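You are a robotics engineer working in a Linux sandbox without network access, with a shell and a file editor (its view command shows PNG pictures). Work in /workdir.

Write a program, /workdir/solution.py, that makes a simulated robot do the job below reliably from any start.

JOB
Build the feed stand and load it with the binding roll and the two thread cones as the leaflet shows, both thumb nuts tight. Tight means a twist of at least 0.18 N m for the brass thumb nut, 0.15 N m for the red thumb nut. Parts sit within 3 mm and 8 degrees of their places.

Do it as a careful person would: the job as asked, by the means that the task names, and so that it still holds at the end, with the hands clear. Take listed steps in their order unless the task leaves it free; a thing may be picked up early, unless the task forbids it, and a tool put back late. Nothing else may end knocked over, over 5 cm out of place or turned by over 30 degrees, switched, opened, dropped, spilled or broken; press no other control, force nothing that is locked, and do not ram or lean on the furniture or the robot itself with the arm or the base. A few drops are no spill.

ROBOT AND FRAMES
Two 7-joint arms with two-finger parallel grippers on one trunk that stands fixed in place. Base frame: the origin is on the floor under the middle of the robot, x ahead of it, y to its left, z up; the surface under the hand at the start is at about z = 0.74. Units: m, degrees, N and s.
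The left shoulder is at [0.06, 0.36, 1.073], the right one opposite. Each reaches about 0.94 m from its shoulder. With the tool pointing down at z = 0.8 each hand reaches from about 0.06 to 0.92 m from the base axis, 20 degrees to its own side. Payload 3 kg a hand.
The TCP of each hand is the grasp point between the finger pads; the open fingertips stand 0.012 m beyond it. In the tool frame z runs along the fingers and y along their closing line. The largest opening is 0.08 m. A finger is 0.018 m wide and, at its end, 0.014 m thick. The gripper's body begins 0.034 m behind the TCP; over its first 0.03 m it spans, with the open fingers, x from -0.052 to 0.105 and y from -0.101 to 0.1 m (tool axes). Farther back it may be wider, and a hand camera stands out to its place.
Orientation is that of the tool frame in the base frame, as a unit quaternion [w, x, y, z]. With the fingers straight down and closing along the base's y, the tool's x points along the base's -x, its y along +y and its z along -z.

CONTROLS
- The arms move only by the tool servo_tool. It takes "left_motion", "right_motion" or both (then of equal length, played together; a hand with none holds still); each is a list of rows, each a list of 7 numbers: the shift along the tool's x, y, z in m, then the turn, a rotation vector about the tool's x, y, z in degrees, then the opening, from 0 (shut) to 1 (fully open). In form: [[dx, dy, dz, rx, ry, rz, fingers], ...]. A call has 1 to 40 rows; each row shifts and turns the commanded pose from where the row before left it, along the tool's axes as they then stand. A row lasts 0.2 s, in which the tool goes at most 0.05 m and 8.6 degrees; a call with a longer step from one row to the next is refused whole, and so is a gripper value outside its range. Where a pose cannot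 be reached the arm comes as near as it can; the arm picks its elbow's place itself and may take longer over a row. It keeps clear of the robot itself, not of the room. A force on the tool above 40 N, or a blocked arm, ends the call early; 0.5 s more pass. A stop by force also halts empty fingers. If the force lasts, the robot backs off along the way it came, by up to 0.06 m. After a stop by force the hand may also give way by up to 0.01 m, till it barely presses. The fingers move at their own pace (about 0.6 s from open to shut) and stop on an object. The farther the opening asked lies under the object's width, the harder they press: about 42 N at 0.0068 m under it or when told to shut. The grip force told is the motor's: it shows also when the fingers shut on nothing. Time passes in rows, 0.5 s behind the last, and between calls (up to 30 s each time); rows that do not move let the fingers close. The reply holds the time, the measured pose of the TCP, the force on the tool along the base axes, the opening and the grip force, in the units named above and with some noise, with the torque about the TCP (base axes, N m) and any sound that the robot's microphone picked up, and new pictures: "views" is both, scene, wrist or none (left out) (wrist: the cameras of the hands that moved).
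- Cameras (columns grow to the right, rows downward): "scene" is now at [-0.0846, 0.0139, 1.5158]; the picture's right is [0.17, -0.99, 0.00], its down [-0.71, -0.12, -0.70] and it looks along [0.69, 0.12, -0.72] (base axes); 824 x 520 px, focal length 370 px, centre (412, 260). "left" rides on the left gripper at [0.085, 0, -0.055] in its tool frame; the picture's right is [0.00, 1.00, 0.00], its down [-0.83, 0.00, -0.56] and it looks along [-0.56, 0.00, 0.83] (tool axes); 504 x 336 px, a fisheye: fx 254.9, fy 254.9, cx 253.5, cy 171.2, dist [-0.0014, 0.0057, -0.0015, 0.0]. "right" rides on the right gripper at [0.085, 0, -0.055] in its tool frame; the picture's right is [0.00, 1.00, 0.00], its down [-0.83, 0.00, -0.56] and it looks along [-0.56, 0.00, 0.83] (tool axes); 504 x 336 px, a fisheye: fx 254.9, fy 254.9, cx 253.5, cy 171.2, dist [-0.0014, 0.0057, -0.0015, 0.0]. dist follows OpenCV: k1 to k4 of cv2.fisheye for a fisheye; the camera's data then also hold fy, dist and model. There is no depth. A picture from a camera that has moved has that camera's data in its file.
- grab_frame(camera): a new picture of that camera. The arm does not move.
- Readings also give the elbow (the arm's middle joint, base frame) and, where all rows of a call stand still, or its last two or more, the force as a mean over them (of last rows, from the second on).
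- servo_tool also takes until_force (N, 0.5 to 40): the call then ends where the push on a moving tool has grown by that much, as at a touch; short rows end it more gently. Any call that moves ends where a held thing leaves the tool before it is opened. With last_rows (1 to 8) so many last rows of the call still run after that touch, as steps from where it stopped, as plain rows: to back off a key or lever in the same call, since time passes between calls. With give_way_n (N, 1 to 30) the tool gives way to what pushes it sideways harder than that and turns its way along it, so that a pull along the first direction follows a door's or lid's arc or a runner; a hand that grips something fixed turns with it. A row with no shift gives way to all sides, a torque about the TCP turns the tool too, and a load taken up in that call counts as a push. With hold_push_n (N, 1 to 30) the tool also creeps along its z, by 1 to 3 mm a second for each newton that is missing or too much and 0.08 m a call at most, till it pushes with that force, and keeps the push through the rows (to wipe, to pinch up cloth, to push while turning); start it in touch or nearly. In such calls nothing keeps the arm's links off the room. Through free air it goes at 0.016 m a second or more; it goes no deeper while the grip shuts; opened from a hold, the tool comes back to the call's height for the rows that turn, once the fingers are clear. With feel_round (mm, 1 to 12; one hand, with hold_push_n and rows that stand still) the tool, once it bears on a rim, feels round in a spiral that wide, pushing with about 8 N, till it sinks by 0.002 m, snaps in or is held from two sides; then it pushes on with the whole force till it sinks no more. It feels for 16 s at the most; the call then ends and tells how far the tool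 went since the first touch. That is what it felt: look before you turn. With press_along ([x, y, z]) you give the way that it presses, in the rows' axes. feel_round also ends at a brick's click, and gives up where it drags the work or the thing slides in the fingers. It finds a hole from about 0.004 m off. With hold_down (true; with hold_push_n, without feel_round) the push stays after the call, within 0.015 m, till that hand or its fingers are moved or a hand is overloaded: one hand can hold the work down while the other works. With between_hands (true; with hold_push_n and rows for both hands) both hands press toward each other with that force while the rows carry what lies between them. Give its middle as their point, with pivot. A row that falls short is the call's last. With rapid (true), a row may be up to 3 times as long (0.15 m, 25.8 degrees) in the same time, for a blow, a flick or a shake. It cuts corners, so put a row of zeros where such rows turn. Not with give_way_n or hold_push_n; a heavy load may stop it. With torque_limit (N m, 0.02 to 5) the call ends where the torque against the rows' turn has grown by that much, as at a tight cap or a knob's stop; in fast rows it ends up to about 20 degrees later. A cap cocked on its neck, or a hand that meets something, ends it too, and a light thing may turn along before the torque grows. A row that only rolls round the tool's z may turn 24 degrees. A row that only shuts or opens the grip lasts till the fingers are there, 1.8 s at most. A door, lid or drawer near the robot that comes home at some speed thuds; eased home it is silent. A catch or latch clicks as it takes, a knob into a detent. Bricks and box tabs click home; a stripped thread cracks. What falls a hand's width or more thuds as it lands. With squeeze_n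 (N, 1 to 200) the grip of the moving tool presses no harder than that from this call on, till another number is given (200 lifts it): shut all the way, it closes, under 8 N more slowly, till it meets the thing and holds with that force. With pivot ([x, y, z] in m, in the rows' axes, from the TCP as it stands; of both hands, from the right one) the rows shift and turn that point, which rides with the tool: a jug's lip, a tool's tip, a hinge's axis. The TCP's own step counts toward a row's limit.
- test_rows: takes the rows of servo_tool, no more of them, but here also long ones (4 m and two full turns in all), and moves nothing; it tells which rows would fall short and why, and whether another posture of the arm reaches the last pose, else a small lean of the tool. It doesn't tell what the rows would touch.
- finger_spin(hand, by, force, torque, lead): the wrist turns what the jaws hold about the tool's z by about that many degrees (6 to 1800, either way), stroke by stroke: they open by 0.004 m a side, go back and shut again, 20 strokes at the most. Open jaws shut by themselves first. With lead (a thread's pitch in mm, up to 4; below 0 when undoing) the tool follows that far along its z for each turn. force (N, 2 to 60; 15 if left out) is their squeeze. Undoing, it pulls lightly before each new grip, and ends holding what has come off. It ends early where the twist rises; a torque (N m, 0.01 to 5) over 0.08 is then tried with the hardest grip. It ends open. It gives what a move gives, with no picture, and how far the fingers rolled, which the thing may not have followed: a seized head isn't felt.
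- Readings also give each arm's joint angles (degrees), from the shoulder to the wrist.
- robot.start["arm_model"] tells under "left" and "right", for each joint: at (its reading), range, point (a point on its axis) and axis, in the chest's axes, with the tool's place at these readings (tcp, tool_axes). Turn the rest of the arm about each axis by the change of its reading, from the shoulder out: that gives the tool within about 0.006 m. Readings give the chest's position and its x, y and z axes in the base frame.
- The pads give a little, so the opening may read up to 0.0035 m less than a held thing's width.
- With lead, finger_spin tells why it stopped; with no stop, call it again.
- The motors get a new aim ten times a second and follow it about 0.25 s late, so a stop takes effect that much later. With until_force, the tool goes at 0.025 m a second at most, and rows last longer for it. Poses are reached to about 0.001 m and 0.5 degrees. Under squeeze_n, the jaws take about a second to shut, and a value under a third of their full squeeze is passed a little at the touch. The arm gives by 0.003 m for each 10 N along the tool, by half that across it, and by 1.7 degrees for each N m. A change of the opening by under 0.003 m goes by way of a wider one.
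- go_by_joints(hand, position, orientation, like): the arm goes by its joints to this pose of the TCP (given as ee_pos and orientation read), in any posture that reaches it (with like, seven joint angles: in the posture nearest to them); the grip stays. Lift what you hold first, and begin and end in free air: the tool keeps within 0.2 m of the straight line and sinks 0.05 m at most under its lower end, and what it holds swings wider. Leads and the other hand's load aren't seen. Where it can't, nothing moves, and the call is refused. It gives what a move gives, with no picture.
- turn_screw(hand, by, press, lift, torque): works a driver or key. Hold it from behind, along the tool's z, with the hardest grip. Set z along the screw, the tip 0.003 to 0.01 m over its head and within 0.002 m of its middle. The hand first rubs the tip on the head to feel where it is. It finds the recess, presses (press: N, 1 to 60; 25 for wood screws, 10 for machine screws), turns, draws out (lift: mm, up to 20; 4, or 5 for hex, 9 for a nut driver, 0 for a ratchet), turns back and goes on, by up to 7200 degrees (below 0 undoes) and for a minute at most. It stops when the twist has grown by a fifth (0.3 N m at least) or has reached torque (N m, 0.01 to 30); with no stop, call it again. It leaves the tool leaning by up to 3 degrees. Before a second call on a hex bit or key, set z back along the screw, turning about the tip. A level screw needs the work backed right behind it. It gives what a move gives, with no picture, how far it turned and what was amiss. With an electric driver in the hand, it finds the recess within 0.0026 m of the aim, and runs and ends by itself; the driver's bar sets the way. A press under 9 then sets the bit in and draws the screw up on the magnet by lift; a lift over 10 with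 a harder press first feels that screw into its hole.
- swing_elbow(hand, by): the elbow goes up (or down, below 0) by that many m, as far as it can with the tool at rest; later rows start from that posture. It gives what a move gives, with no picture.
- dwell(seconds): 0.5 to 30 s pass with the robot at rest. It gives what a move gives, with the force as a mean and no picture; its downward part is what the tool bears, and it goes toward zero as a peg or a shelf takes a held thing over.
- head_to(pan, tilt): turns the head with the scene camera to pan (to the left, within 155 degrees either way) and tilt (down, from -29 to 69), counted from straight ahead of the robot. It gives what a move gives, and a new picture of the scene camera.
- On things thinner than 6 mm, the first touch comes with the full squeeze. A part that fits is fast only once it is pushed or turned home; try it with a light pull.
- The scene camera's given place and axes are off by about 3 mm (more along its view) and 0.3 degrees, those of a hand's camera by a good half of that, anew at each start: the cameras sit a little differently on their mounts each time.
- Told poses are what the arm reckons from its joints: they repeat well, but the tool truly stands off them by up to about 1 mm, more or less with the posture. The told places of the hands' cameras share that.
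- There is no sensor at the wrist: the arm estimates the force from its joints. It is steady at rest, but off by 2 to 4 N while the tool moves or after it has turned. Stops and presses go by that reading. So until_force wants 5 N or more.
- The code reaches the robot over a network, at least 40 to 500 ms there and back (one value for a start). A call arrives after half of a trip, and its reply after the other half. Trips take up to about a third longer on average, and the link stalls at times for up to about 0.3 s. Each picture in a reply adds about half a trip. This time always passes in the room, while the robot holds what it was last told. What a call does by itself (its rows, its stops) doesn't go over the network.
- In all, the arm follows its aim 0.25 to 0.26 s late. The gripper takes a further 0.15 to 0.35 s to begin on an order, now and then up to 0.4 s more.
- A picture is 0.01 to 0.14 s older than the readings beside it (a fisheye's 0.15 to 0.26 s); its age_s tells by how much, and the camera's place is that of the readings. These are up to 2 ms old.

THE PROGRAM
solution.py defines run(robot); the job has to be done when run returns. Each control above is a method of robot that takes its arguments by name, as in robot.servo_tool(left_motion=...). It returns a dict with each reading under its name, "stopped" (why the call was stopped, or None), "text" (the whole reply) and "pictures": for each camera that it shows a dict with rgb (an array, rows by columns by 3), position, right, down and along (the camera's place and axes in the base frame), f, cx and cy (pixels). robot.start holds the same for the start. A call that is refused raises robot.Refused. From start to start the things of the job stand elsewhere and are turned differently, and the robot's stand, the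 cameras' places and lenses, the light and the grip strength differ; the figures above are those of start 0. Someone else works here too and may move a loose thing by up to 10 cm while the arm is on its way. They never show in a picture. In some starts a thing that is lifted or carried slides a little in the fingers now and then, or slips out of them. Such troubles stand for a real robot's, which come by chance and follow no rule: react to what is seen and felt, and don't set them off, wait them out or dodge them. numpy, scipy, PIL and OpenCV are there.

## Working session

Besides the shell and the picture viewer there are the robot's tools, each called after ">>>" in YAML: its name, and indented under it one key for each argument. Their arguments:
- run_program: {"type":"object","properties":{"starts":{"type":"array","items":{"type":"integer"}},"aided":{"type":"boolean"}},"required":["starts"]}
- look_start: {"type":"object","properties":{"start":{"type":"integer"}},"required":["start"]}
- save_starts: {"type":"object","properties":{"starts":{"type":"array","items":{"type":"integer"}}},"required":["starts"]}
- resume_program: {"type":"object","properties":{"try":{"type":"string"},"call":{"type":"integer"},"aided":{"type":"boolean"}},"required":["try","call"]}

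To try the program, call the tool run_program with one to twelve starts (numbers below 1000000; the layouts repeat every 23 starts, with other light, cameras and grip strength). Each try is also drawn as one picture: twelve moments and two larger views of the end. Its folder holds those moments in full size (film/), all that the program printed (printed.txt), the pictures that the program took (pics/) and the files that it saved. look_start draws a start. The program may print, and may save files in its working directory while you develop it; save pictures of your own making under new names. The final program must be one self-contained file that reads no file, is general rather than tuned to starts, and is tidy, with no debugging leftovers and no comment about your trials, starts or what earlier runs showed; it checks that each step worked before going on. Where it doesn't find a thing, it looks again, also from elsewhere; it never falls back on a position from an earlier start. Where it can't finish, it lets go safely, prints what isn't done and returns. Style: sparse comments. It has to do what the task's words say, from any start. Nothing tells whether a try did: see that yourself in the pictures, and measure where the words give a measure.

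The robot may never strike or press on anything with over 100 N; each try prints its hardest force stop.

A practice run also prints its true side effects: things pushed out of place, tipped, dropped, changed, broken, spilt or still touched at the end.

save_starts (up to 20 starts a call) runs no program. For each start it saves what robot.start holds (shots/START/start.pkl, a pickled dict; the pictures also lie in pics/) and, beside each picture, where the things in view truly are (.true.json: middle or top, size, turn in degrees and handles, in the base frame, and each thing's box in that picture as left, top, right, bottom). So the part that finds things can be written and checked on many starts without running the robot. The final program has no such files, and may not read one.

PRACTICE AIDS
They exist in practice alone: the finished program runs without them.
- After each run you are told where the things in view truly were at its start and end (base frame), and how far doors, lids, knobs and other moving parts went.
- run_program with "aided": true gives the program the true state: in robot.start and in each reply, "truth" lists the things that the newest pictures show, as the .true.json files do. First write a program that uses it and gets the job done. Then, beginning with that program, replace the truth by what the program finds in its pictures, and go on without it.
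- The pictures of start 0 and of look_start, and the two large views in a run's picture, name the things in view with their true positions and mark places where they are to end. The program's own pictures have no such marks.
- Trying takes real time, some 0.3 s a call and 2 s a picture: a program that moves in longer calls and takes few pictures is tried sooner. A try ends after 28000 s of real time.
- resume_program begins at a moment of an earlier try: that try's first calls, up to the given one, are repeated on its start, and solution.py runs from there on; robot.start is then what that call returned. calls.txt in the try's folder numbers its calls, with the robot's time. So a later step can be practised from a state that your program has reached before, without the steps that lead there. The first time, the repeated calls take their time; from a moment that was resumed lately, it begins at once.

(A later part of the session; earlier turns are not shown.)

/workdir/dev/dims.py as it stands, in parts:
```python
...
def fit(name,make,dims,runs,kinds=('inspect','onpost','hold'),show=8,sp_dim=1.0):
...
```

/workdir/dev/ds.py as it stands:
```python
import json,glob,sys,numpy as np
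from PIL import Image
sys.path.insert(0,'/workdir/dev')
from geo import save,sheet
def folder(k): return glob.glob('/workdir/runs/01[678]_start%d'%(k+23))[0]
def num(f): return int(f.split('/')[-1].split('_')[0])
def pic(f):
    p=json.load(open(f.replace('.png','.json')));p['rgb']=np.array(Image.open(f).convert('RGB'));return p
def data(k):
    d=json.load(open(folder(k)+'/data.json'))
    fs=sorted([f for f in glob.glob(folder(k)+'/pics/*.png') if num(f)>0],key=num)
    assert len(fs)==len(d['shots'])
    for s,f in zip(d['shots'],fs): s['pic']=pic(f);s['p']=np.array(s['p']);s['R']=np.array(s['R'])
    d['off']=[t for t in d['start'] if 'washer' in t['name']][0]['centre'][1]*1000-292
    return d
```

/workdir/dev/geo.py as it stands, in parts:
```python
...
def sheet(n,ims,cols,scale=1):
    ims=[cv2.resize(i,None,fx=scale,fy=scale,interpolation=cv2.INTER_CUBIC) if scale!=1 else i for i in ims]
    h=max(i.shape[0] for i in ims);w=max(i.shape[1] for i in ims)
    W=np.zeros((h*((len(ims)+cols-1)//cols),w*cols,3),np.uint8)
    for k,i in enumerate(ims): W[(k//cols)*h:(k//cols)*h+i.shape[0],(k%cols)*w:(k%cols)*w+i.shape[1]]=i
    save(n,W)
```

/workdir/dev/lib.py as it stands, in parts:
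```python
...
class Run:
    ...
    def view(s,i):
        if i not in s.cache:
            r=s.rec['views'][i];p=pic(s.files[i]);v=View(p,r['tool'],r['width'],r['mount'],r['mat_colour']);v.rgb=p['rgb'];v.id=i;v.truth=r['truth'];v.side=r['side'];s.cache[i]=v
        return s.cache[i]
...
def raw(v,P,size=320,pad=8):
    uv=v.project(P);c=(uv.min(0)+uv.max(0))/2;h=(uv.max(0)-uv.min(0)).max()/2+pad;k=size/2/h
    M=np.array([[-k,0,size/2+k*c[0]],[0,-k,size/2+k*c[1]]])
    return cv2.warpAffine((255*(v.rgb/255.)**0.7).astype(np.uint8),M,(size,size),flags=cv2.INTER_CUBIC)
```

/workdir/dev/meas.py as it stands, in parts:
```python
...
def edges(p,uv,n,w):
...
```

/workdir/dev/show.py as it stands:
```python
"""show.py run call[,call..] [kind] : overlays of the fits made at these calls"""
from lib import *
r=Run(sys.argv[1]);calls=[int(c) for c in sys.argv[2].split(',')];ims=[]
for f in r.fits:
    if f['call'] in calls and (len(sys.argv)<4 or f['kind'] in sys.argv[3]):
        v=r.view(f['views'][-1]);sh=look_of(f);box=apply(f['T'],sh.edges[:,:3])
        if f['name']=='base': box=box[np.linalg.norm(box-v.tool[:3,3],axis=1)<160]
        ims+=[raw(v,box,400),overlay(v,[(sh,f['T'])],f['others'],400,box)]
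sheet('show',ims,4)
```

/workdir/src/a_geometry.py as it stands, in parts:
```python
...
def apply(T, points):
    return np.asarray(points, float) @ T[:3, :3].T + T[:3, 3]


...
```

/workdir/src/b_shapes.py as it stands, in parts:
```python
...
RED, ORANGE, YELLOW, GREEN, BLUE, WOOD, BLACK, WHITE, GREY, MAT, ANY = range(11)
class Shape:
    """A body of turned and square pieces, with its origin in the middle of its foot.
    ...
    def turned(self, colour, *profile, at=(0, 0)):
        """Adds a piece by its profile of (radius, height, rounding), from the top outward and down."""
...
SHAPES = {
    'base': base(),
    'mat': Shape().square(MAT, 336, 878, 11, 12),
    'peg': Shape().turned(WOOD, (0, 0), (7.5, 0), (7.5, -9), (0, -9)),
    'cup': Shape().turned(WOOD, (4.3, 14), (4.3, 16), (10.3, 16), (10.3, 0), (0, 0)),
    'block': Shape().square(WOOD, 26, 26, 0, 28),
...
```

```bash
cd /workdir && for s in 5 3; do echo == $s; grep -n -A400 "PLAN guide" runs/023_start$s/log.txt | grep -v "stroke 11" | cut -d- -f2- | cut -c1-170 | head -60; done
```

```text
== 5
247: 410  1027 PLAN guide guide left cost 2.0 pitch 9 from [863.0, 182.0, 762.0] 
 412  1038   inspect guide [0.3, 0.8, 0.7] [-0.2, -1.1, 0.3] score 0.85 share 0.21 
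 413  1041   inspect guide [-0.1, -0.3, -0.5] [0.3, 0.5, -0.2] score 0.90 share 0.17 
 416  1047   grip w 19.6 (20.0) F [0.2, -0.5, 3.5] 25.8
 418  1053   hold firm [0.2, 0.1, -0.0] [-0.0, 0.3, -0.0] slid [0.2, 0.1, -0.0] [-0.1, 0.4, -0.1] [0.1, 0.1]  
 418  1053   host base [-0.5, 0.5, -0.2] [0.0, 0.0, 0.0] share 0.77 at [693.4, 62.5, 751.3] t0.1
 418  1053   host mast [0.0, -0.5, -0.0] [0.2, 0.0, 0.3] share 0.65 at [739.5, -8.4, 763.9] t0.3
 420  1058   entry left 0.3 F [-0.4, 1.5, -0.4] z 947.7 
 422  1061   down left 2.7 F [-1.7, -0.3, 3.6] z 936.2 
 425  1066   onpost guide [0.0, 0.3, 0.4] t0.4 score 0.99 share 0.53 
 425  1066 PLAN red nut red nut right cost 1.5 pitch 0 from [600.0, -389.0, 747.0] 
 427  1074   inspect red nut [-0.9, -1.2, 1.7] [1.0, 1.6, 0.7] score 0.92 share 0.14 
 428  1077   inspect red nut [0.8, 1.0, -0.9] [1.3, 0.8, 0.3] score 0.95 share 0.09 
 431  1083   grip w 25.2 (25.0) F [0.3, -0.8, 1.7] 18.4
 433  1090   hold firm [-0.1, 0.0, -0.3] [0.0, 0.0, 0.0] slid [2.8, -0.1, -1.8] [0.0, 2.2, -0.0] [0.04, 0.04]  
 433  1090   host base [-0.6, -1.0, 0.3] [-0.0, 0.0, -0.0] share 0.65 at [692.7, 61.5, 751.6] t0.1
 433  1090   host mast [1.5, 1.1, -0.0] [-0.4, 0.5, -0.1] share 0.59 at [738.8, -9.5, 764.3] t0.7
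 435  1094   touch left 3.1 F [0.2, 2.1, 1.2] z 959.1 stop
 451  1131   host base [0.3, -0.0, -0.1] [-0.0, -0.0, -0.1] share 0.66 at [693.1, 61.4, 751.5] t0.2
 451  1131   host mast [-0.3, -0.0, 0.0] [0.0, -0.1, -0.1] share 0.67 at [739.1, -9.6, 764.3] t0.6
 451  1131   onpost red nut [0.3, 0.2, 9.5] t0.3 score 0.76 share 0.50 
 467  1170   host base [-0.2, -0.1, -0.0] [-0.0, -0.0, 0.0] share 0.65 at [692.9, 61.3, 751.5] t0.2
 467  1170   host mast [0.0, 0.2, -0.0] [-0.1, 0.0, -0.1] share 0.64 at [738.9, -9.7, 764.3] t0.6
 467  1170   onpost red nut [0.3, 0.1, 7.4] t0.4 score 0.74 share 0.48 
 483  1211   host base [0.3, -0.0, -0.0] [-0.0, -0.0, 0.0] share 0.69 at [693.2, 61.3, 751.5] t0.2
 483  1211   host mast [0.1, 0.6, -0.0] [-0.2, 0.0, -0.2] share 0.65 at [739.2, -9.7, 764.2] t0.7
 483  1211   onpost red nut [0.2, -0.2, 5.3] t0.4 score 0.75 share 0.41 
 499  1250   host base [-0.1, 0.0, -0.1] [-0.0, -0.0, -0.0] share 0.65 at [693.1, 61.3, 751.4] t0.2
 499  1250   host mast [0.3, -0.5, 0.0] [0.2, 0.1, -0.1] share 0.70 at [739.0, -9.6, 764.2] t0.7
 499  1250   onpost red nut [0.3, 0.2, 5.3] t0.5 score 0.78 share 0.48 
 515  1290   host base [0.0, 0.1, 0.0] [-0.0, -0.0, 0.0] share 0.67 at [693.1, 61.4, 751.4] t0.2
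 515  1290   host mast [0.1, -0.2, -0.0] [0.1, 0.0, -0.1] share 0.64 at [739.1, -9.5, 764.3] t0.7
 515  1290   onpost red nut [0.2, 0.3, 5.3] t0.4 score 0.77 share 0.50 
 531  1328   host base [0.1, 0.1, -0.1] [-0.0, -0.0, -0.0] share 0.65 at [693.3, 61.5, 751.3] t0.2
 531  1328   host mast [0.3, -0.2, -0.0] [0.1, 0.1, -0.3] share 0.72 at [739.1, -9.4, 764.2] t0.8
 531  1328   onpost red nut [0.3, 0.3, 5.4] t0.6 score 0.76 share 0.38 
 547  1367   host base [-0.1, 0.3, 0.4] [0.0, -0.0, 0.1] share 0.65 at [693.2, 61.8, 751.8] t0.2
 547  1367   host mast [0.1, 0.1, -0.0] [-0.0, 0.0, -0.3] share 0.71 at [739.1, -9.1, 764.6] t0.8
 547  1367   onpost red nut [0.3, 0.3, 5.7] t0.6 score 0.75 share 0.40 
 563  1406   host base [-0.1, -0.3, -0.3] [-0.0, -0.0, -0.0] share 0.67 at [693.1, 61.5, 751.5] t0.2
 563  1406   host mast [0.2, 0.1, -0.0] [-0.0, 0.1, -0.2] share 0.72 at [739.0, -9.5, 764.4] t0.9
 563  1406   onpost red nut [0.3, 0.2, 5.5] t0.7 score 0.79 share 0.37 
 579  1445   host base [0.0, 0.2, 0.1] [-0.0, -0.0, 0.0] share 0.67 at [693.2, 61.6, 751.6] t0.2
 579  1445   host mast [-0.1, -0.1, 0.0] [0.0, -0.0, -0.1] share 0.66 at [739.1, -9.3, 764.5] t0.8
 579  1445   onpost red nut [0.3, 0.1, 5.3] t0.6 score 0.76 share 0.51 
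 579  1445 TROUBLE the red nut does not go down
 584  1464   onpost red nut [-1.2, -0.4, 4.1] t0.8 score 0.89 share 0.42 
 601  1506   host base [-0.1, 0.0, 0.1] [-0.0, -0.0, -0.1] share 0.66 at [693.1, 61.6, 751.7] t0.3
 601  1506   host mast [-0.2, -0.0, 0.0] [0.0, -0.1, -0.1] share 0.64 at [739.0, -9.3, 764.6] t0.7
 601  1506   onpost red nut [0.3, 0.2, 5.2] t0.5 score 0.79 share 0.45 
 617  1545   host base [0.1, 0.1, 0.1] [-0.0, -0.0, -0.1] share 0.61 at [693.2, 61.7, 751.7] t0.3
 617  1545   host mast [-0.2, -0.4, 0.0] [0.1, -0.1, -0.1] share 0.75 at [739.0, -9.3, 764.7] t0.6
 617  1545   onpost red nut [0.2, 0.4, 4.7] t0.4 score 0.76 share 0.45 
 633  1584   host base [0.1, -0.1, -0.1] [-0.0, -0.0, 0.0] share 0.62 at [693.4, 61.6, 751.6] t0.3
 633  1584   host mast [-0.1, 0.2, 0.0] [-0.1, -0.0, -0.1] share 0.72 at [739.1, -9.4, 764.6] t0.6
 633  1584   onpost red nut [0.2, 0.4, 4.9] t0.5 score 0.76 share 0.35 
 649  1624   host base [-0.0, 0.3, -0.1] [-0.0, -0.0, 0.0] share 0.70 at [693.4, 61.9, 751.5] t0.3
 649  1624   host mast [0.2, 0.0, -0.0] [-0.0, 0.1, -0.1] share 0.63 at [739.2, -9.1, 764.5] t0.7
 649  1624   onpost red nut [0.3, 0.2, 4.9] t0.5 score 0.76 share 0.41 
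 665  1663   host base [-0.1, -0.3, -0.1] [-0.0, -0.0, 0.1] share 0.64 at [693.3, 61.5, 751.4] t0.3
== 3
262: 422   898 PLAN guide guide left cost 1.7 pitch 17 from [863.0, 232.0, 764.0] 
 425   907   inspect guide [-0.4, 0.7, -0.2] [1.9, -1.1, -0.3] score 0.63 share 0.10 
 426   910   inspect guide [-0.1, -0.2, 1.0] [-1.0, -0.4, 0.1] score 0.69 share 0.09 
 429   914   grip w 19.6 (20.0) F [0.7, -1.0, 1.0] 23.0
 431   919   hold firm [0.2, 0.0, -0.1] [-0.0, 0.1, 0.0] slid [2.0, 0.1, -1.3] [-0.1, 0.0, 0.0] [0.05, 0.08]  
 431   919   host base [0.5, 0.0, 0.5] [-0.0, 0.0, -0.0] share 0.70 at [695.1, 110.7, 753.5] t0.1
 431   919   host mast [-1.2, -0.1, 0.0] [0.0, -0.4, -0.1] share 0.84 at [741.1, 39.0, 766.4] t0.3
 433   923   entry left 1.0 F [1.0, -0.7, -0.2] z 948.3 
 435   925   down left 2.7 F [-0.8, -0.8, 5.2] z 937.9 
 438   930   onpost guide [-0.0, 0.0, 1.9] t0.5 score 0.61 share 0.67 
 438   930 PLAN red nut red nut right cost 4.2 pitch 0 from [760.0, -389.0, 742.0] to [675.0, -120.0, 753.0]
 440   941   inspect red nut [-2.3, 0.9, 0.9] [-0.0, -0.0, 0.0] score 0.90 share 0.10 
 441   944   inspect red nut [-0.6, 0.9, 2.0] [-0.0, 0.0, 0.0] score 0.91 share 0.12 
 444   949   grip w 24.8 (25.0) F [0.2, -0.5, 0.8] 19.8
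 446   954   hold firm [-0.0, 0.3, -0.2] [-0.0, 0.2, 0.0] slid [-0.1, 0.3, -0.1] [-0.0, 0.3, 0.0] [0.13, 0.13]  
 448   957   touch left 5.5 F [1.1, 0.8, -0.4] z 770.1 stop
 451   961   inspect red nut [1.8, 0.8, 1.5] [0.0, -0.0, 0.0] score 0.94 share 0.10 
 451   961 PLAN red nut red nut left cost 0.9 pitch 0 from [677.0, -119.0, 755.0] 
 453   972   inspect red nut [-0.8, -0.5, 0.8] [-0.0, -0.0, -0.0] score 0.98 share 0.14 
 454   976   inspect red nut [0.4, -0.3, 1.5] [-0.0, -0.0, -0.0] score 0.91 share 0.12 
 457   981   grip w 24.8 (25.0) F [1.7, -0.7, -0.1] 20.5
 459   989   hold firm [-0.3, -0.0, -0.6] [0.0, -0.0, -0.0] slid [1.2, -0.1, -1.6] [0.0, 1.1, -0.0] [0.11, 0.11]  
 459   989   host base [0.0, 0.3, 0.1] [0.0, -0.0, -0.0] share 0.72 at [695.1, 111.0, 753.6] t0.1
 459   989   host mast [0.1, -0.9, -0.0] [0.3, 0.0, 0.2] share 0.66 at [741.1, 39.4, 766.5] t0.3
 461   992   touch left 2.8 F [-0.2, 1.3, 5.2] z 961.2 
 477  1026   host base [0.3, -0.2, -0.3] [-0.0, -0.0, -0.0] share 0.77 at [695.4, 110.7, 753.3] t0.1
 477  1026   host mast [-0.3, 0.5, -0.0] [-0.2, -0.1, -0.2] share 0.78 at [741.3, 39.1, 766.3] t0.4
 477  1026   onpost red nut [0.2, -0.5, 9.4] t0.3 score 0.86 share 0.53 
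 493  1061   host base [-0.2, 0.0, -0.1] [-0.0, -0.0, 0.0] share 0.77 at [695.2, 110.8, 753.3] t0.1
 493  1061   host mast [0.2, -0.0, 0.0] [0.0, 0.1, 0.0] share 0.73 at [741.1, 39.1, 766.2] t0.3
 493  1061   onpost red nut [0.1, -0.5, 7.3] t0.2 score 0.86 share 0.54 
 509  1095   host base [0.1, 0.1, 0.2] [0.0, -0.0, 0.0] share 0.75 at [695.3, 110.9, 753.5] t0.1
 509  1095   host mast [-0.2, 0.0, -0.0] [-0.0, -0.1, -0.2] share 0.82 at [741.3, 39.2, 766.4] t0.4
 509  1095   onpost red nut [0.1, -0.6, 5.5] t0.2 score 0.88 share 0.56 
 525  1129   host base [-0.2, 0.0, -0.1] [-0.0, -0.0, -0.0] share 0.69 at [695.1, 110.9, 753.4] t0.1
 525  1129   host mast [-0.1, -0.2, -0.0] [0.1, -0.0, -0.0] share 0.82 at [741.1, 39.2, 766.3] t0.4
 525  1129   onpost red nut [-0.0, -0.5, 5.5] t0.2 score 0.86 share 0.57 
 541  1163   host base [0.2, -0.2, 0.0] [-0.0, -0.0, 0.0] share 0.71 at [695.4, 110.7, 753.4] t0.1
 541  1163   host mast [-0.1, -0.2, -0.0] [0.1, -0.0, -0.2] share 0.83 at [741.4, 39.1, 766.3] t0.4
 541  1163   onpost red nut [0.1, -0.5, 5.8] t0.1 score 0.87 share 0.57 
 557  1197   host base [-0.2, 0.1, -0.1] [-0.0, -0.0, 0.0] share 0.75 at [695.2, 110.8, 753.3] t0.1
 557  1197   host mast [-0.1, 0.1, -0.0] [-0.0, -0.0, -0.1] share 0.76 at [741.2, 39.2, 766.3] t0.5
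 557  1197   onpost red nut [0.2, -0.5, 5.6] t0.3 score 0.87 share 0.51 
 573  1230   host base [0.2, 0.1, 0.1] [-0.0, -0.0, -0.0] share 0.74 at [695.3, 110.9, 753.4] t0.1
 573  1230   host mast [0.1, -0.2, 0.0] [0.1, 0.0, -0.1] share 0.79 at [741.4, 39.2, 766.4] t0.5
 573  1230   onpost red nut [0.1, -0.5, 5.8] t0.2 score 0.88 share 0.52 
 589  1264   host base [-0.1, -0.1, -0.1] [-0.0, -0.0, 0.0] share 0.74 at [695.3, 110.8, 753.3] t0.1
 589  1264   host mast [0.1, 0.0, 0.0] [-0.0, 0.0, -0.2] share 0.78 at [741.3, 39.1, 766.3] t0.4
 589  1264   onpost red nut [0.0, -0.5, 5.5] t0.2 score 0.87 share 0.53 
 605  1298   host base [-0.2, -0.0, 0.2] [-0.0, -0.0, -0.0] share 0.79 at [695.0, 110.8, 753.5] t0.1
 605  1298   host mast [0.4, 0.1, 0.0] [-0.0, 0.1, -0.1] share 0.82 at [741.0, 39.1, 766.5] t0.3
 605  1298   onpost red nut [0.0, -0.5, 5.3] t0.2 score 0.85 share 0.55 
 605  1298 TROUBLE the red nut does not go down
 610  1310   onpost red nut [0.4, 0.2, 4.3] t0.1 score 0.89 share 0.55 
 627  1351   host base [0.0, -0.1, -0.1] [-0.0, 0.0, -0.0] share 0.77 at [695.1, 110.7, 753.5] t0.1
 627  1351   host mast [-0.2, 0.1, -0.0] [-0.0, -0.1, -0.1] share 0.75 at [741.0, 39.0, 766.4] t0.4
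 627  1351   onpost red nut [0.1, -0.5, 5.2] t0.2 score 0.87 share 0.50 
 643  1385   host base [0.3, -0.1, -0.2] [-0.0, -0.0, 0.0] share 0.74 at [695.3, 110.6, 753.2] t0.1
 643  1385   host mast [0.2, -0.0, 0.0] [0.0, 0.1, -0.2] share 0.67 at [741.3, 38.9, 766.2] t0.3
 643  1385   onpost red nut [0.0, -0.4, 5.2] t0.2 score 0.87 share 0.52 
```

```bash
cd /workdir && grep -h "twist\|stroke 34" runs/023_start{1,3,5,6,16}/log.txt | cut -c1-150 | head -50; ls runs/023_start5; cat runs/023_start5/printed.txt | tail -30 | cut -c1-250
```

```text
 203   473     stroke 34 w 30.8 F [0.8, -2.1, 1.8] M [0.18, 0.0, 0.23] z 845.9 35.1
 204   474 twist [0.64, 0.17, 0.24, 0.36, 0.46] [ 0.03  0.06 -0.23]
 212   488     stroke 34 w 30.8 F [1.7, -3.5, 2.0] M [-0.37, 0.24, 0.38] z 846.4 34.3
 213   489 twist [0.32, 0.22, 0.28, 0.33, 0.49] [-0.04  0.09 -0.11]
 214   491 twists [np.float64(0.64), np.float64(0.49)]
 242   546     stroke 34 w 31.1 F [-3.4, 3.7, -2.9] M [0.16, -0.19, 0.6] z 846.6 31.9
 243   548 twist [-0.4, -0.01, -0.09, 0.29, 0.12] [-0.03 -0.22  0.48]
 251   560     stroke 34 w 31.4 F [-1.1, -1.4, -1.7] M [0.26, -0.26, 0.68] z 845.8 32.8
 252   562 twist [-0.25, -0.1, -0.19, 0.15, 0.17] [ 0.07 -0.16  0.51]
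 253   563 twists [np.float64(0.29000000000000004), np.float64(0.17000000000000004)]
 226   601     stroke 34 w 31.6 F [-1.0, -0.4, 1.7] M [-0.12, 0.03, 0.34] z 844.1 25.9
 227   603 twist [-0.11, 0.27, -0.09, 0.1, 0.15] [-0.01  0.08  0.19]
 235   618     stroke 34 w 31.6 F [-5.0, -4.3, 4.2] M [0.21, -0.15, 0.18] z 844.1 26.1
 236   620 twist [0.06, 0.4, 0.14, 0.15, 0.14] [ 0.17 -0.33  0.04]
 237   622 twists [np.float64(0.27), np.float64(0.4)]
 205   492     stroke 34 w 30.8 F [-4.5, -4.4, -1.7] M [-0.1, -0.14, 0.29] z 842.5 31.3
 206   494 twist [0.23, 0.06, 0.1, 0.2, 0.25] [-0.05 -0.07  0.04]
 214   508     stroke 34 w 30.6 F [-2.0, -2.4, 0.3] M [-0.08, -0.1, 0.39] z 842.6 31.3
 215   510 twist [0.18, -0.09, 0.1, 0.11, 0.23] [-0.09 -0.17  0.16]
 216   512 twists [np.float64(0.24999999999999997), np.float64(0.23)]
 226   536     stroke 34 w 30.8 F [-4.5, 0.0, -0.3] M [0.46, -0.18, 0.4] z 844.9 22.3
 227   538 twist [0.18, 0.12, 0.44, 0.1, 0.42] [ 0.38 -0.2  -0.02]
 235   551     stroke 34 w 30.8 F [0.1, -8.2, 0.5] M [0.28, -0.05, 0.21] z 844.6 22.7
 236   553 twist [0.23, -0.11, 0.22, -0.05, 0.17] [ 0.42 -0.11  0.04]
 237   554 twists [np.float64(0.44), np.float64(0.23)]
calls.txt
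film
film.png
log.txt
pics
printed.txt
rec.pkl
solution.py
Trying again: the left arm refused a move: row 1 steps farther than a row can; nothing moved.
Trying again: the mast does not sit in its place.
Trying again: the red nut does not go down.
Trying again: the red nut does not go down.
Trying again: the red nut does not go down.
Trying again: the red nut does not go down.
Trying again: the red nut does not go down.
Stopped: the red nut could not be fitted. Not fitted: red nut.
```

```bash
cd /workdir && for s in 1 6 16; do echo == $s; grep -A400 "PLAN guide" runs/023_start$s/log.txt | grep "onpost\|touch\|down\|TROUBLE\|PLAN\|entry" | cut -c1-130 | head -18; done; cd dev && python show.py 023_5 451,483,499,584 onpost
```

```text
== 1
 387   841 PLAN guide guide left cost 1.9 pitch 9 from [863.0, 182.0, 764.0] 
 398   866   entry left 0.6 F [0.9, 0.6, 1.4] z 949.3 
 400   868   down left 2.8 F [0.8, 1.4, 2.8] z 937.5 
 403   873   onpost guide [0.5, 1.6, 0.3] t0.2 score 0.92 share 0.51 
 403   873 PLAN red nut red nut left cost 0.9 pitch 0 from [573.0, -65.0, 755.0] 
 412   892   touch left 3.6 F [0.6, -0.4, 2.8] z 961.9 stop
 428   925   onpost red nut [-0.4, 0.1, 8.6] t0.4 score 0.85 share 0.52 
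 444   962   onpost red nut [-0.2, -0.1, 6.0] t0.5 score 0.84 share 0.41 
 460   997   onpost red nut [-0.2, -0.1, 3.6] t0.4 score 0.83 share 0.49 
 476  1031   onpost red nut [-0.2, -0.1, 3.3] t0.4 score 0.81 share 0.44 
 492  1066   onpost red nut [-0.2, -0.0, 2.5] t0.5 score 0.80 share 0.42 
 508  1101   onpost red nut [-0.2, -0.0, 2.3] t0.5 score 0.77 share 0.40 
 524  1135   onpost red nut [-0.3, 0.0, 2.5] t0.5 score 0.78 share 0.43 
 540  1169   onpost red nut [-0.1, -0.2, 2.4] t0.5 score 0.79 share 0.41 
 556  1204   onpost red nut [-0.2, -0.1, 2.2] t0.5 score 0.78 share 0.41 
 556  1204 TROUBLE the red nut does not go down
 563  1223   onpost red nut [-1.1, -0.7, 2.7] t0.7 score 0.85 share 0.38 
 580  1259   onpost red nut [0.1, -0.2, 5.1] t0.7 score 0.75 share 0.42 
== 6
 385   881 PLAN guide none
 385   881 TROUBLE there is no way to take the guide
 391   898   onpost guide [0.2, 0.3, 30.9] t0.4 score 0.18 share 0.13 
 391   898 PLAN guide none
 391   898 TROUBLE there is no way to take the guide
 396   916   onpost guide [0.3, 0.2, 31.1] t0.6 score 0.21 share 0.12 
 396   916 PLAN guide none
 396   916 TROUBLE there is no way to take the guide
 401   935   onpost guide [0.3, 0.2, 31.3] t0.5 score 0.21 share 0.16 
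 401   935 PLAN guide none
 401   935 TROUBLE there is no way to take the guide
 406   953   onpost guide [-0.0, 0.1, 16.0] t0.5 score 0.27 share 0.20 
 406   953 PLAN guide none
 406   953 TROUBLE there is no way to take the guide
== 16
 416   937 PLAN guide guide left cost 2.4 pitch 17 from [862.0, 232.0, 762.0] 
 426   962   entry left 1.2 F [-0.1, 0.4, -0.8] z 947.0 
 428   965   down left 3.2 F [-0.7, 0.0, 5.5] z 935.8 
 431   970   onpost guide [0.1, -0.0, 2.1] t0.3 score 0.82 share 0.78 
 431   970 PLAN red nut red nut right cost 3.8 pitch 0 from [785.0, -379.0, 741.0] to [675.0, -120.0, 751.0]
 441   997   touch left 5.5 F [-0.7, -0.3, 0.0] z 768.0 stop
 444  1002 PLAN red nut red nut left cost 1.0 pitch 0 from [676.0, -119.0, 752.0] 
 455  1032   touch left 3.3 F [-1.2, 1.4, 2.4] z 959.9 
 459  1039 TROUBLE the left arm refused a move: row 1 steps farther than a row can; nothing moved
 464  1057   onpost red nut [0.0, -0.0, 10.0] t0.3 score 0.89 share 0.52 
 464  1057 PLAN red nut red nut left cost 0.7 pitch 0 from [740.0, 40.0, 945.0] 
 472  1079 TROUBLE the left arm fell short
```

View /workdir/pics/show.png

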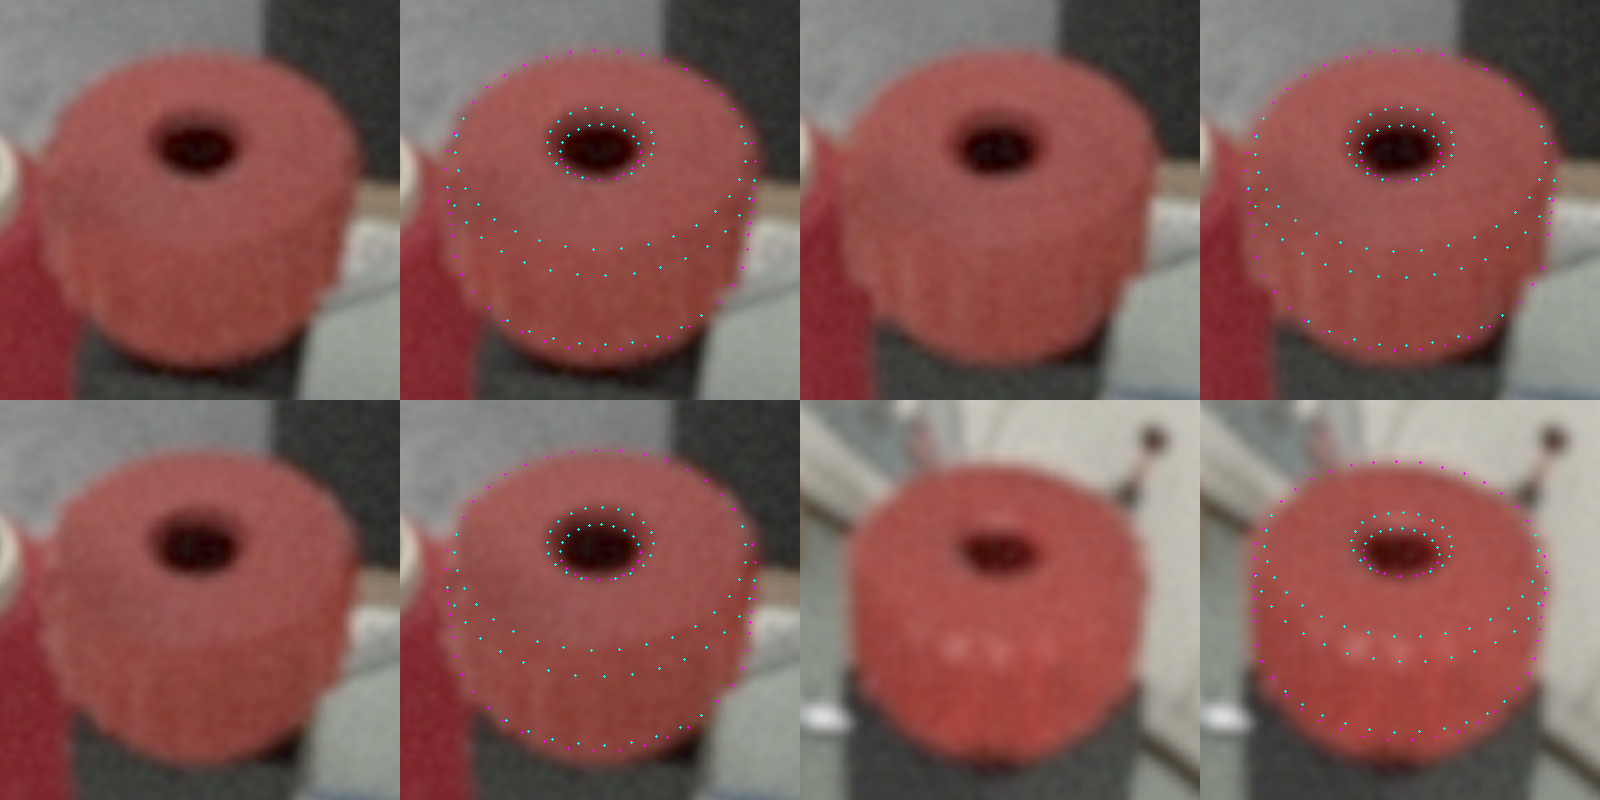

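```bash
cd /workdir/dev && cat dims.py | head -60; cat > t40.py <<'E'
from lib import *
ims=[]
for n,calls in (('023_1',(428,444,460,476,508,556,580)),('023_5',(427,428,433)),('023_3',(440,441,446,451,454,459))):
    r=Run(n)
    for f in r.fits:
        if f['call'] in calls and f['name']=='red nut':
            v=r.view(f['views'][-1]);box=apply(f['T'],SHAPES['red nut'].edges[:,:3]*[1.2,1.2,1.3]-[0,0,3])
            ims.append(raw(v,box,400))
sheet('show',ims,4)
E
python t40.py
```

```text
from bundle import *
SEAT={'roller':12,'washer':12,'white flange':16,'roll':19,'yellow flange':44,'spring':61,'pin':12,'plate':30,'pad':33,'holder':41}
def groups_of(name,runs,kinds=('inspect','onpost','hold')):
    G=[]
    for n in runs:
        r=Run(n);baseZ=[f for f in r.fits if f['name']=='base'][0]['T'][2,3];last=None
        for f in r.fits:
            if f['name']=='base': baseZ=f['T'][2,3]
            if f['name']!=name or f['kind'] not in kinds+('inspect',): continue
            T=f['T'].copy()
            if f['kind']=='inspect':
                if tilt(T)>3 or len(f['views'])<2 or f['score']<0.4: last=None;continue
                lv=min([740,752]+[761]*(STANDS.get(name)=='peg'),key=lambda l:abs(l-T[2,3]))-752+baseZ
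                last=lv-T[2,3];T[2,3]=lv
            elif f['kind']=='onpost':
                if name not in SEAT or abs(T[2,3]-baseZ-SEAT[name])>5: continue
                T[2,3]=baseZ+SEAT[name]
            elif f['kind']=='hold':
                if last is None or f['scores'][0]<0.3: continue
                T=raised(f['before'],last);last=None
            if f['kind'] not in kinds: continue
            vs=[r.view(i) for i in f['views']]
            m=vs[0].mount.copy()
            for v in vs: v.mount=m
            G.append(dict(T=T,views=vs,others=f['others'],kind=f['kind']))
    return G
def fit(name,make,dims,runs,kinds=('inspect','onpost','hold'),show=8,sp_dim=1.0):
    G=groups_of(name,runs,kinds);print(name,len(G))
    d=bundle(make,dims,G,[1,1,0.15,0.3,0.3,1],[1e-3]*6,[0.1]*3+[0.03]*3,sp_dim=sp_dim)
    sh=make(**d);ims=[]
    for k in kinds:
        g=[g for g in G if g['kind']==k]
        print('  ',k,'likeness old',np.round([likeness(SHAPES[name],x['T'],x['views'],x['others'])[0] for x in g],2),'new',np.round([likeness(sh,x['T'],x['views'],x['others'])[0] for x in g],2))
        print('      free dz',np.round([refine(sh,x['T'],x['views'],x['others'],[0.5,0.5,2,.8,.8,2])[0][2,3]-x['T'][2,3] for x in g],1))
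        ims+=[overlay(x['views'][-1],[(sh,x['T'])],x['others'],260) for x in g[:2]]
    return ims
if __name__=='__main__':
    R=['022_5','022_6','022_1','022_16'];ims=[]
    ims+=fit('holder',lambda h,t,u,b,top:Shape().turned(WHITE,(h,top-2),(h,top),(t,top),(u,top-2.5),(b,0),(h,0),(h,2)),dict(h=4.4,t=12,u=14,b=17,top=40),R)
    ims+=fit('roller',lambda h,r,b,t,q,top:Shape().turned(GREEN,(h,top-2),(h,top),(r,top,q),(r,top-t,q),(b,top-t),(b,t),(r,t,q),(r,0,q),(h,0)),dict(h=3.4,r=11,b=8,t=2,q=.6,top=30),R,sp_dim=0.4)
    ims+=fit('pad',lambda h,r,t,q:ring(ORANGE,h,r,t,q),dict(h=4.4,r=25.3,t=8,q=1.2),R)
    ims+=fit('washer',lambda h,r,t,q:ring(RED,h,r,t,q),dict(h=4.4,r=25,t=4,q=.8),R)
    ims+=fit('plate',lambda h,f,i,r,t:Shape().turned(BLACK,(h,1),(h,f),(i,f),(i,t),(r,t,.5),(r,0,.8),(h,0)),dict(h=4.4,f=3,i=28,r=30,t=8),R)
    for n,c,hub,flat,top in (('white flange',WHITE,19,17,15),('yellow flange',YELLOW,15,14,17)):
        ims+=fit(n,lambda h,hub,flat,b,top,r,t:Shape().turned(c,(h,top-2),(h,top),(flat,top),(hub,top-b),(hub,t),(r,t,.6),(r,0,.6),(h,0)),dict(h=4.4,hub=hub,flat=flat,b=hub-flat,top=top,r=60,t=3),R)
    sheet('dims',ims,6)
```

View /workdir/pics/show.png

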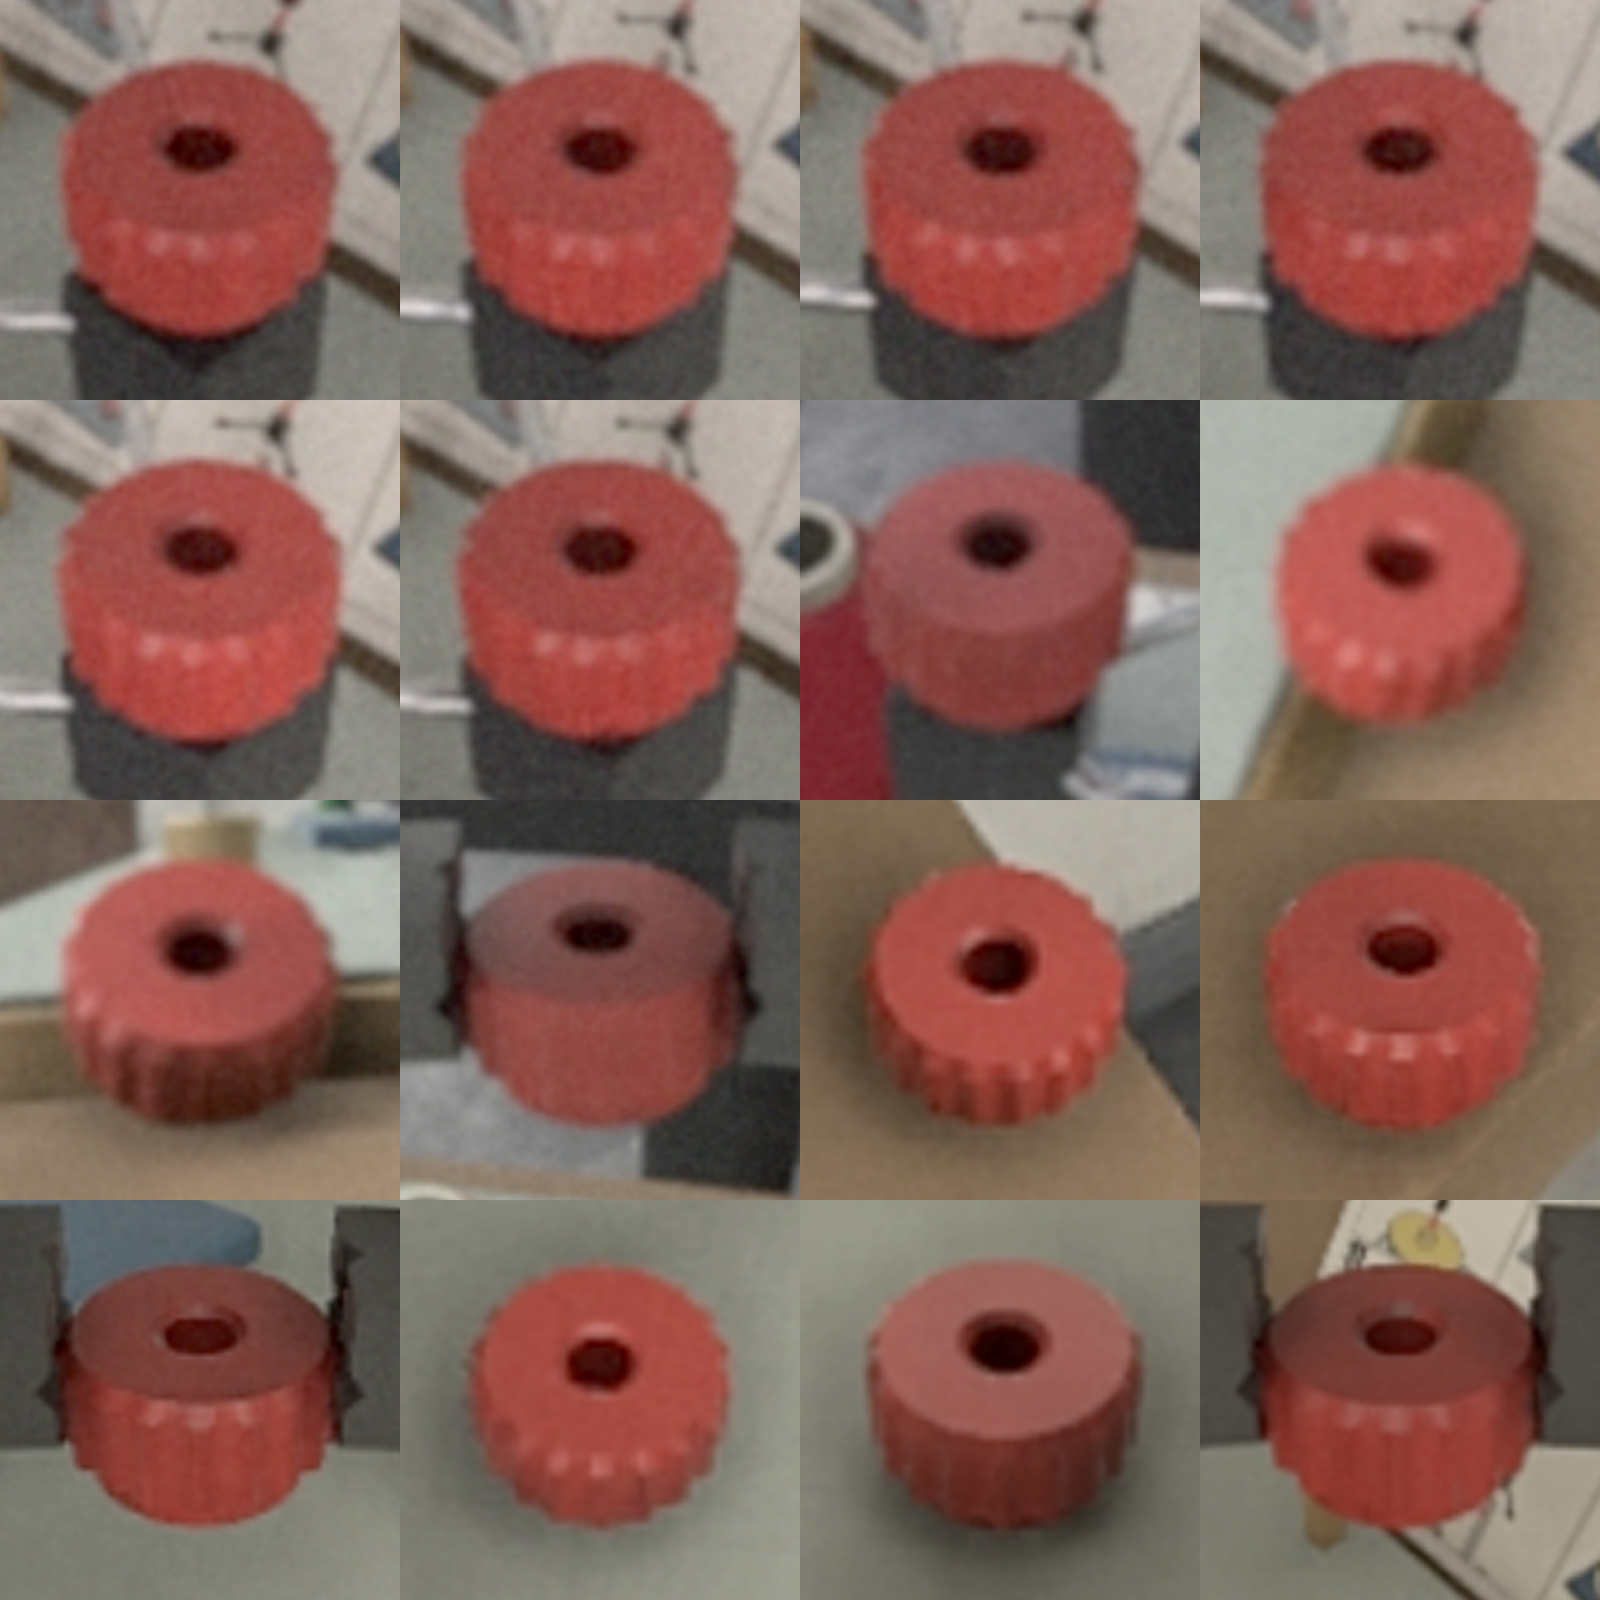

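```bash
cd /workdir/dev && cat bundle.py | head -50; cat > t41.py <<'E'
from dims import *
R=['023_%d'%k for k in (0,1,2,3,5,6,12,16)]
def mk(c): return lambda h,b,r,m,top: Shape().turned(c,(h,top-3),(h,top-1),(h+1,top),(b,top),(r,top-m),(r,m),(b,0),(h+1,0),(h,1),(h,3))
ims=[]
for top in (12.5,14,15.5):
    i=fit('red nut',mk(RED),dict(h=3.2,b=11.5,r=12.3,m=1.9,top=top),R,kinds=('inspect',))
    if top==14: ims+=i
for top in (14.5,16):
    i=fit('brass nut',mk(YELLOW),dict(h=4.25,b=14.4,r=15.2,m=1.9,top=top),R,kinds=('inspect',))
    if top==16: ims+=i
sheet('dims',ims,4)
E
OMP_NUM_THREADS=1 python t41.py
```

```text
from lib import *
from scipy.spatial import cKDTree
import scipy.sparse as sp, scipy.sparse.linalg as spl
def rv(T): return Rotation.from_matrix(T[:3,:3]).as_rotvec(degrees=True)
def bundle(make,dims,groups,sp_pose,sp_mount,sp_view,sp_lens=(1e-3,)*3,windows=(4,3,2,1.5,1.5,1.5),sp_dim=1.0,others=NONE):
    """groups: list of dict(T, views); views share .mount per group"""
    names=list(dims);nd=len(names);d0=np.array([dims[k] for k in names],float)
    spread=[np.full(nd,sp_dim)];pos=nd
    for g in groups:
        g['i']=pos;spread+=[sp_pose,sp_mount,sp_lens];pos+=15
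        for v in g['views']: v.i=pos;spread.append(sp_view);pos+=6
    spread=np.maximum(np.concatenate(spread),1e-3);x=np.zeros(pos);P=sp.diags(1/spread**2)
    for w in windows:
        cur=dict(zip(names,d0+x[:nd]));sh=make(**cur);alt=[make(**{**cur,k:cur[k]+0.01}) for k in names]
        J=[];O=[];W=[];tags=[]
        for g in groups:
            T=g['T'];mid=apply(T,UP*sh.height/2)
            for v in g['views']:
                rows,_=v.features(sh,T,g.get('others',others))
                if len(rows)<8: continue
                o,wt,bp=edge_offsets(v,rows,w);ax=v.camera[:3,:3];e=apply(np.linalg.inv(T),v.eye);loc=apply(np.linalg.inv(T),rows[:,:3])
                jd=np.zeros((len(rows),nd))
                for n,a in enumerate(alt):
                    q=a.outline(e)[:,:3];dd,ii=cKDTree(q).query(loc);jd[:,n]=np.where(dd<0.05,dot((q[ii]-loc)@T[:3,:3].T,bp)*100,0)
                pix,_,nrm,_=edge_frames(v,rows)
                cam=np.c_[-bp@ax,-np.radians(np.cross(rows[:,:3]-v.eye,bp))@ax]
                blocks=[(0,jd),(g['i'],np.c_[bp,np.radians(np.cross(rows[:,:3]-mid,bp)),cam,dot(pix-v.centre,nrm)/255,nrm]),(v.i,cam)]
                r=np.concatenate([np.repeat(np.arange(len(rows)),b.shape[1]) for i,b in blocks]);c=np.concatenate([np.tile(i+np.arange(b.shape[1]),len(rows)) for i,b in blocks])
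                J.append(sp.csr_matrix((np.concatenate([b.ravel() for i,b in blocks]),(r,c)),shape=(len(rows),pos)));O.append(o);W.append(wt)
        J=sp.vstack(J).tocsr();O=np.concatenate(O);W=np.concatenate(W);ch=np.zeros(pos)
        for _ in range(5):
            m=O-J@ch;t=W/(1+(m/(0.25*w))**2);A=J.T@sp.diags(t)
            ch=spl.spsolve((A@J+P).tocsc(),A@O-P@x)
        x+=ch
        for g in groups:
            c=ch[g['i']:g['i']+15];mid=apply(g['T'],UP*sh.height/2);g['T']=pose(mid+c[:3],turn(*c[3:6]))@shifted(g['T'],-mid)
            mt=g['views'][0].mount;mt[:]=mt@pose(c[6:9],turn(*c[9:12]));g['x']=x[g['i']:g['i']+15]
            for v in g['views']:
                v.focal=v.focal*(1+c[12]/255);v.centre=v.centre+c[13:15]
                e=ch[v.i:v.i+6];v.told=v.told@pose(e[:3],turn(*e[3:]));v.x=x[v.i:v.i+6]
    good=W>0.3
    print('  median miss',np.median(abs(m[good])).round(3),'share',np.mean((abs(m)<0.8)&(W>0.1)).round(2),{k:round(float(a),2) for k,a in zip(names,d0+x[:nd])})
    return dict(zip(names,d0+x[:nd]))
red nut 6
  median miss 0.413 share 0.55 {'h': 3.22, 'b': 11.45, 'r': 12.71, 'm': 3.19, 'top': 15.03}
   inspect likeness old [0.75 0.75 0.78 0.75 0.68 0.15] new [0.94 0.96 0.85 0.96 0.78 0.08]
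      free dz [ 0.8 -0.   0.3  0.   0.7 -0. ]
red nut 6
  median miss 0.421 share 0.55 {'h': 3.22, 'b': 11.44, 'r': 12.72, 'm': 3.23, 'top': 15.12}
   inspect likeness old [0.75 0.74 0.77 0.74 0.68 0.15] new [0.94 0.96 0.85 0.96 0.78 0.08]
      free dz [ 0.7 -0.1  0.2 -0.   0.6 -0. ]
red nut 6
  median miss 0.416 share 0.55 {'h': 3.22, 'b': 11.44, 'r': 12.7, 'm': 3.24, 'top': 15.21}
   inspect likeness old [0.74 0.73 0.77 0.74 0.67 0.15] new [0.94 0.96 0.84 0.95 0.78 0.08]
      free dz [ 0.7 -0.1  0.2 -0.1  0.6 -0. ]
brass nut 8
  median miss 0.367 share 0.6 {'h': 4.31, 'b': 14.48, 'r': 15.32, 'm': 2.6, 'top': 15.23}
   inspect likeness old [0.9  0.91 0.89 0.89 0.91 0.91 0.91 0.91] new [0.9  0.92 0.91 0.93 0.92 0.91 0.91 0.91]
      free dz [ 0.   0.1  0.3  0.3 -0.1  0.2 -0.   0.1]
brass nut 8
  median miss 0.359 share 0.59 {'h': 4.3, 'b': 14.47, 'r': 15.3, 'm': 2.66, 'top': 15.28}
   inspect likeness old [0.89 0.9  0.89 0.89 0.91 0.91 0.9  0.9 ] new [0.9  0.92 0.92 0.92 0.92 0.91 0.91 0.91]
      free dz [-0.   0.   0.2  0.3 -0.1  0.2 -0.   0.1]
```

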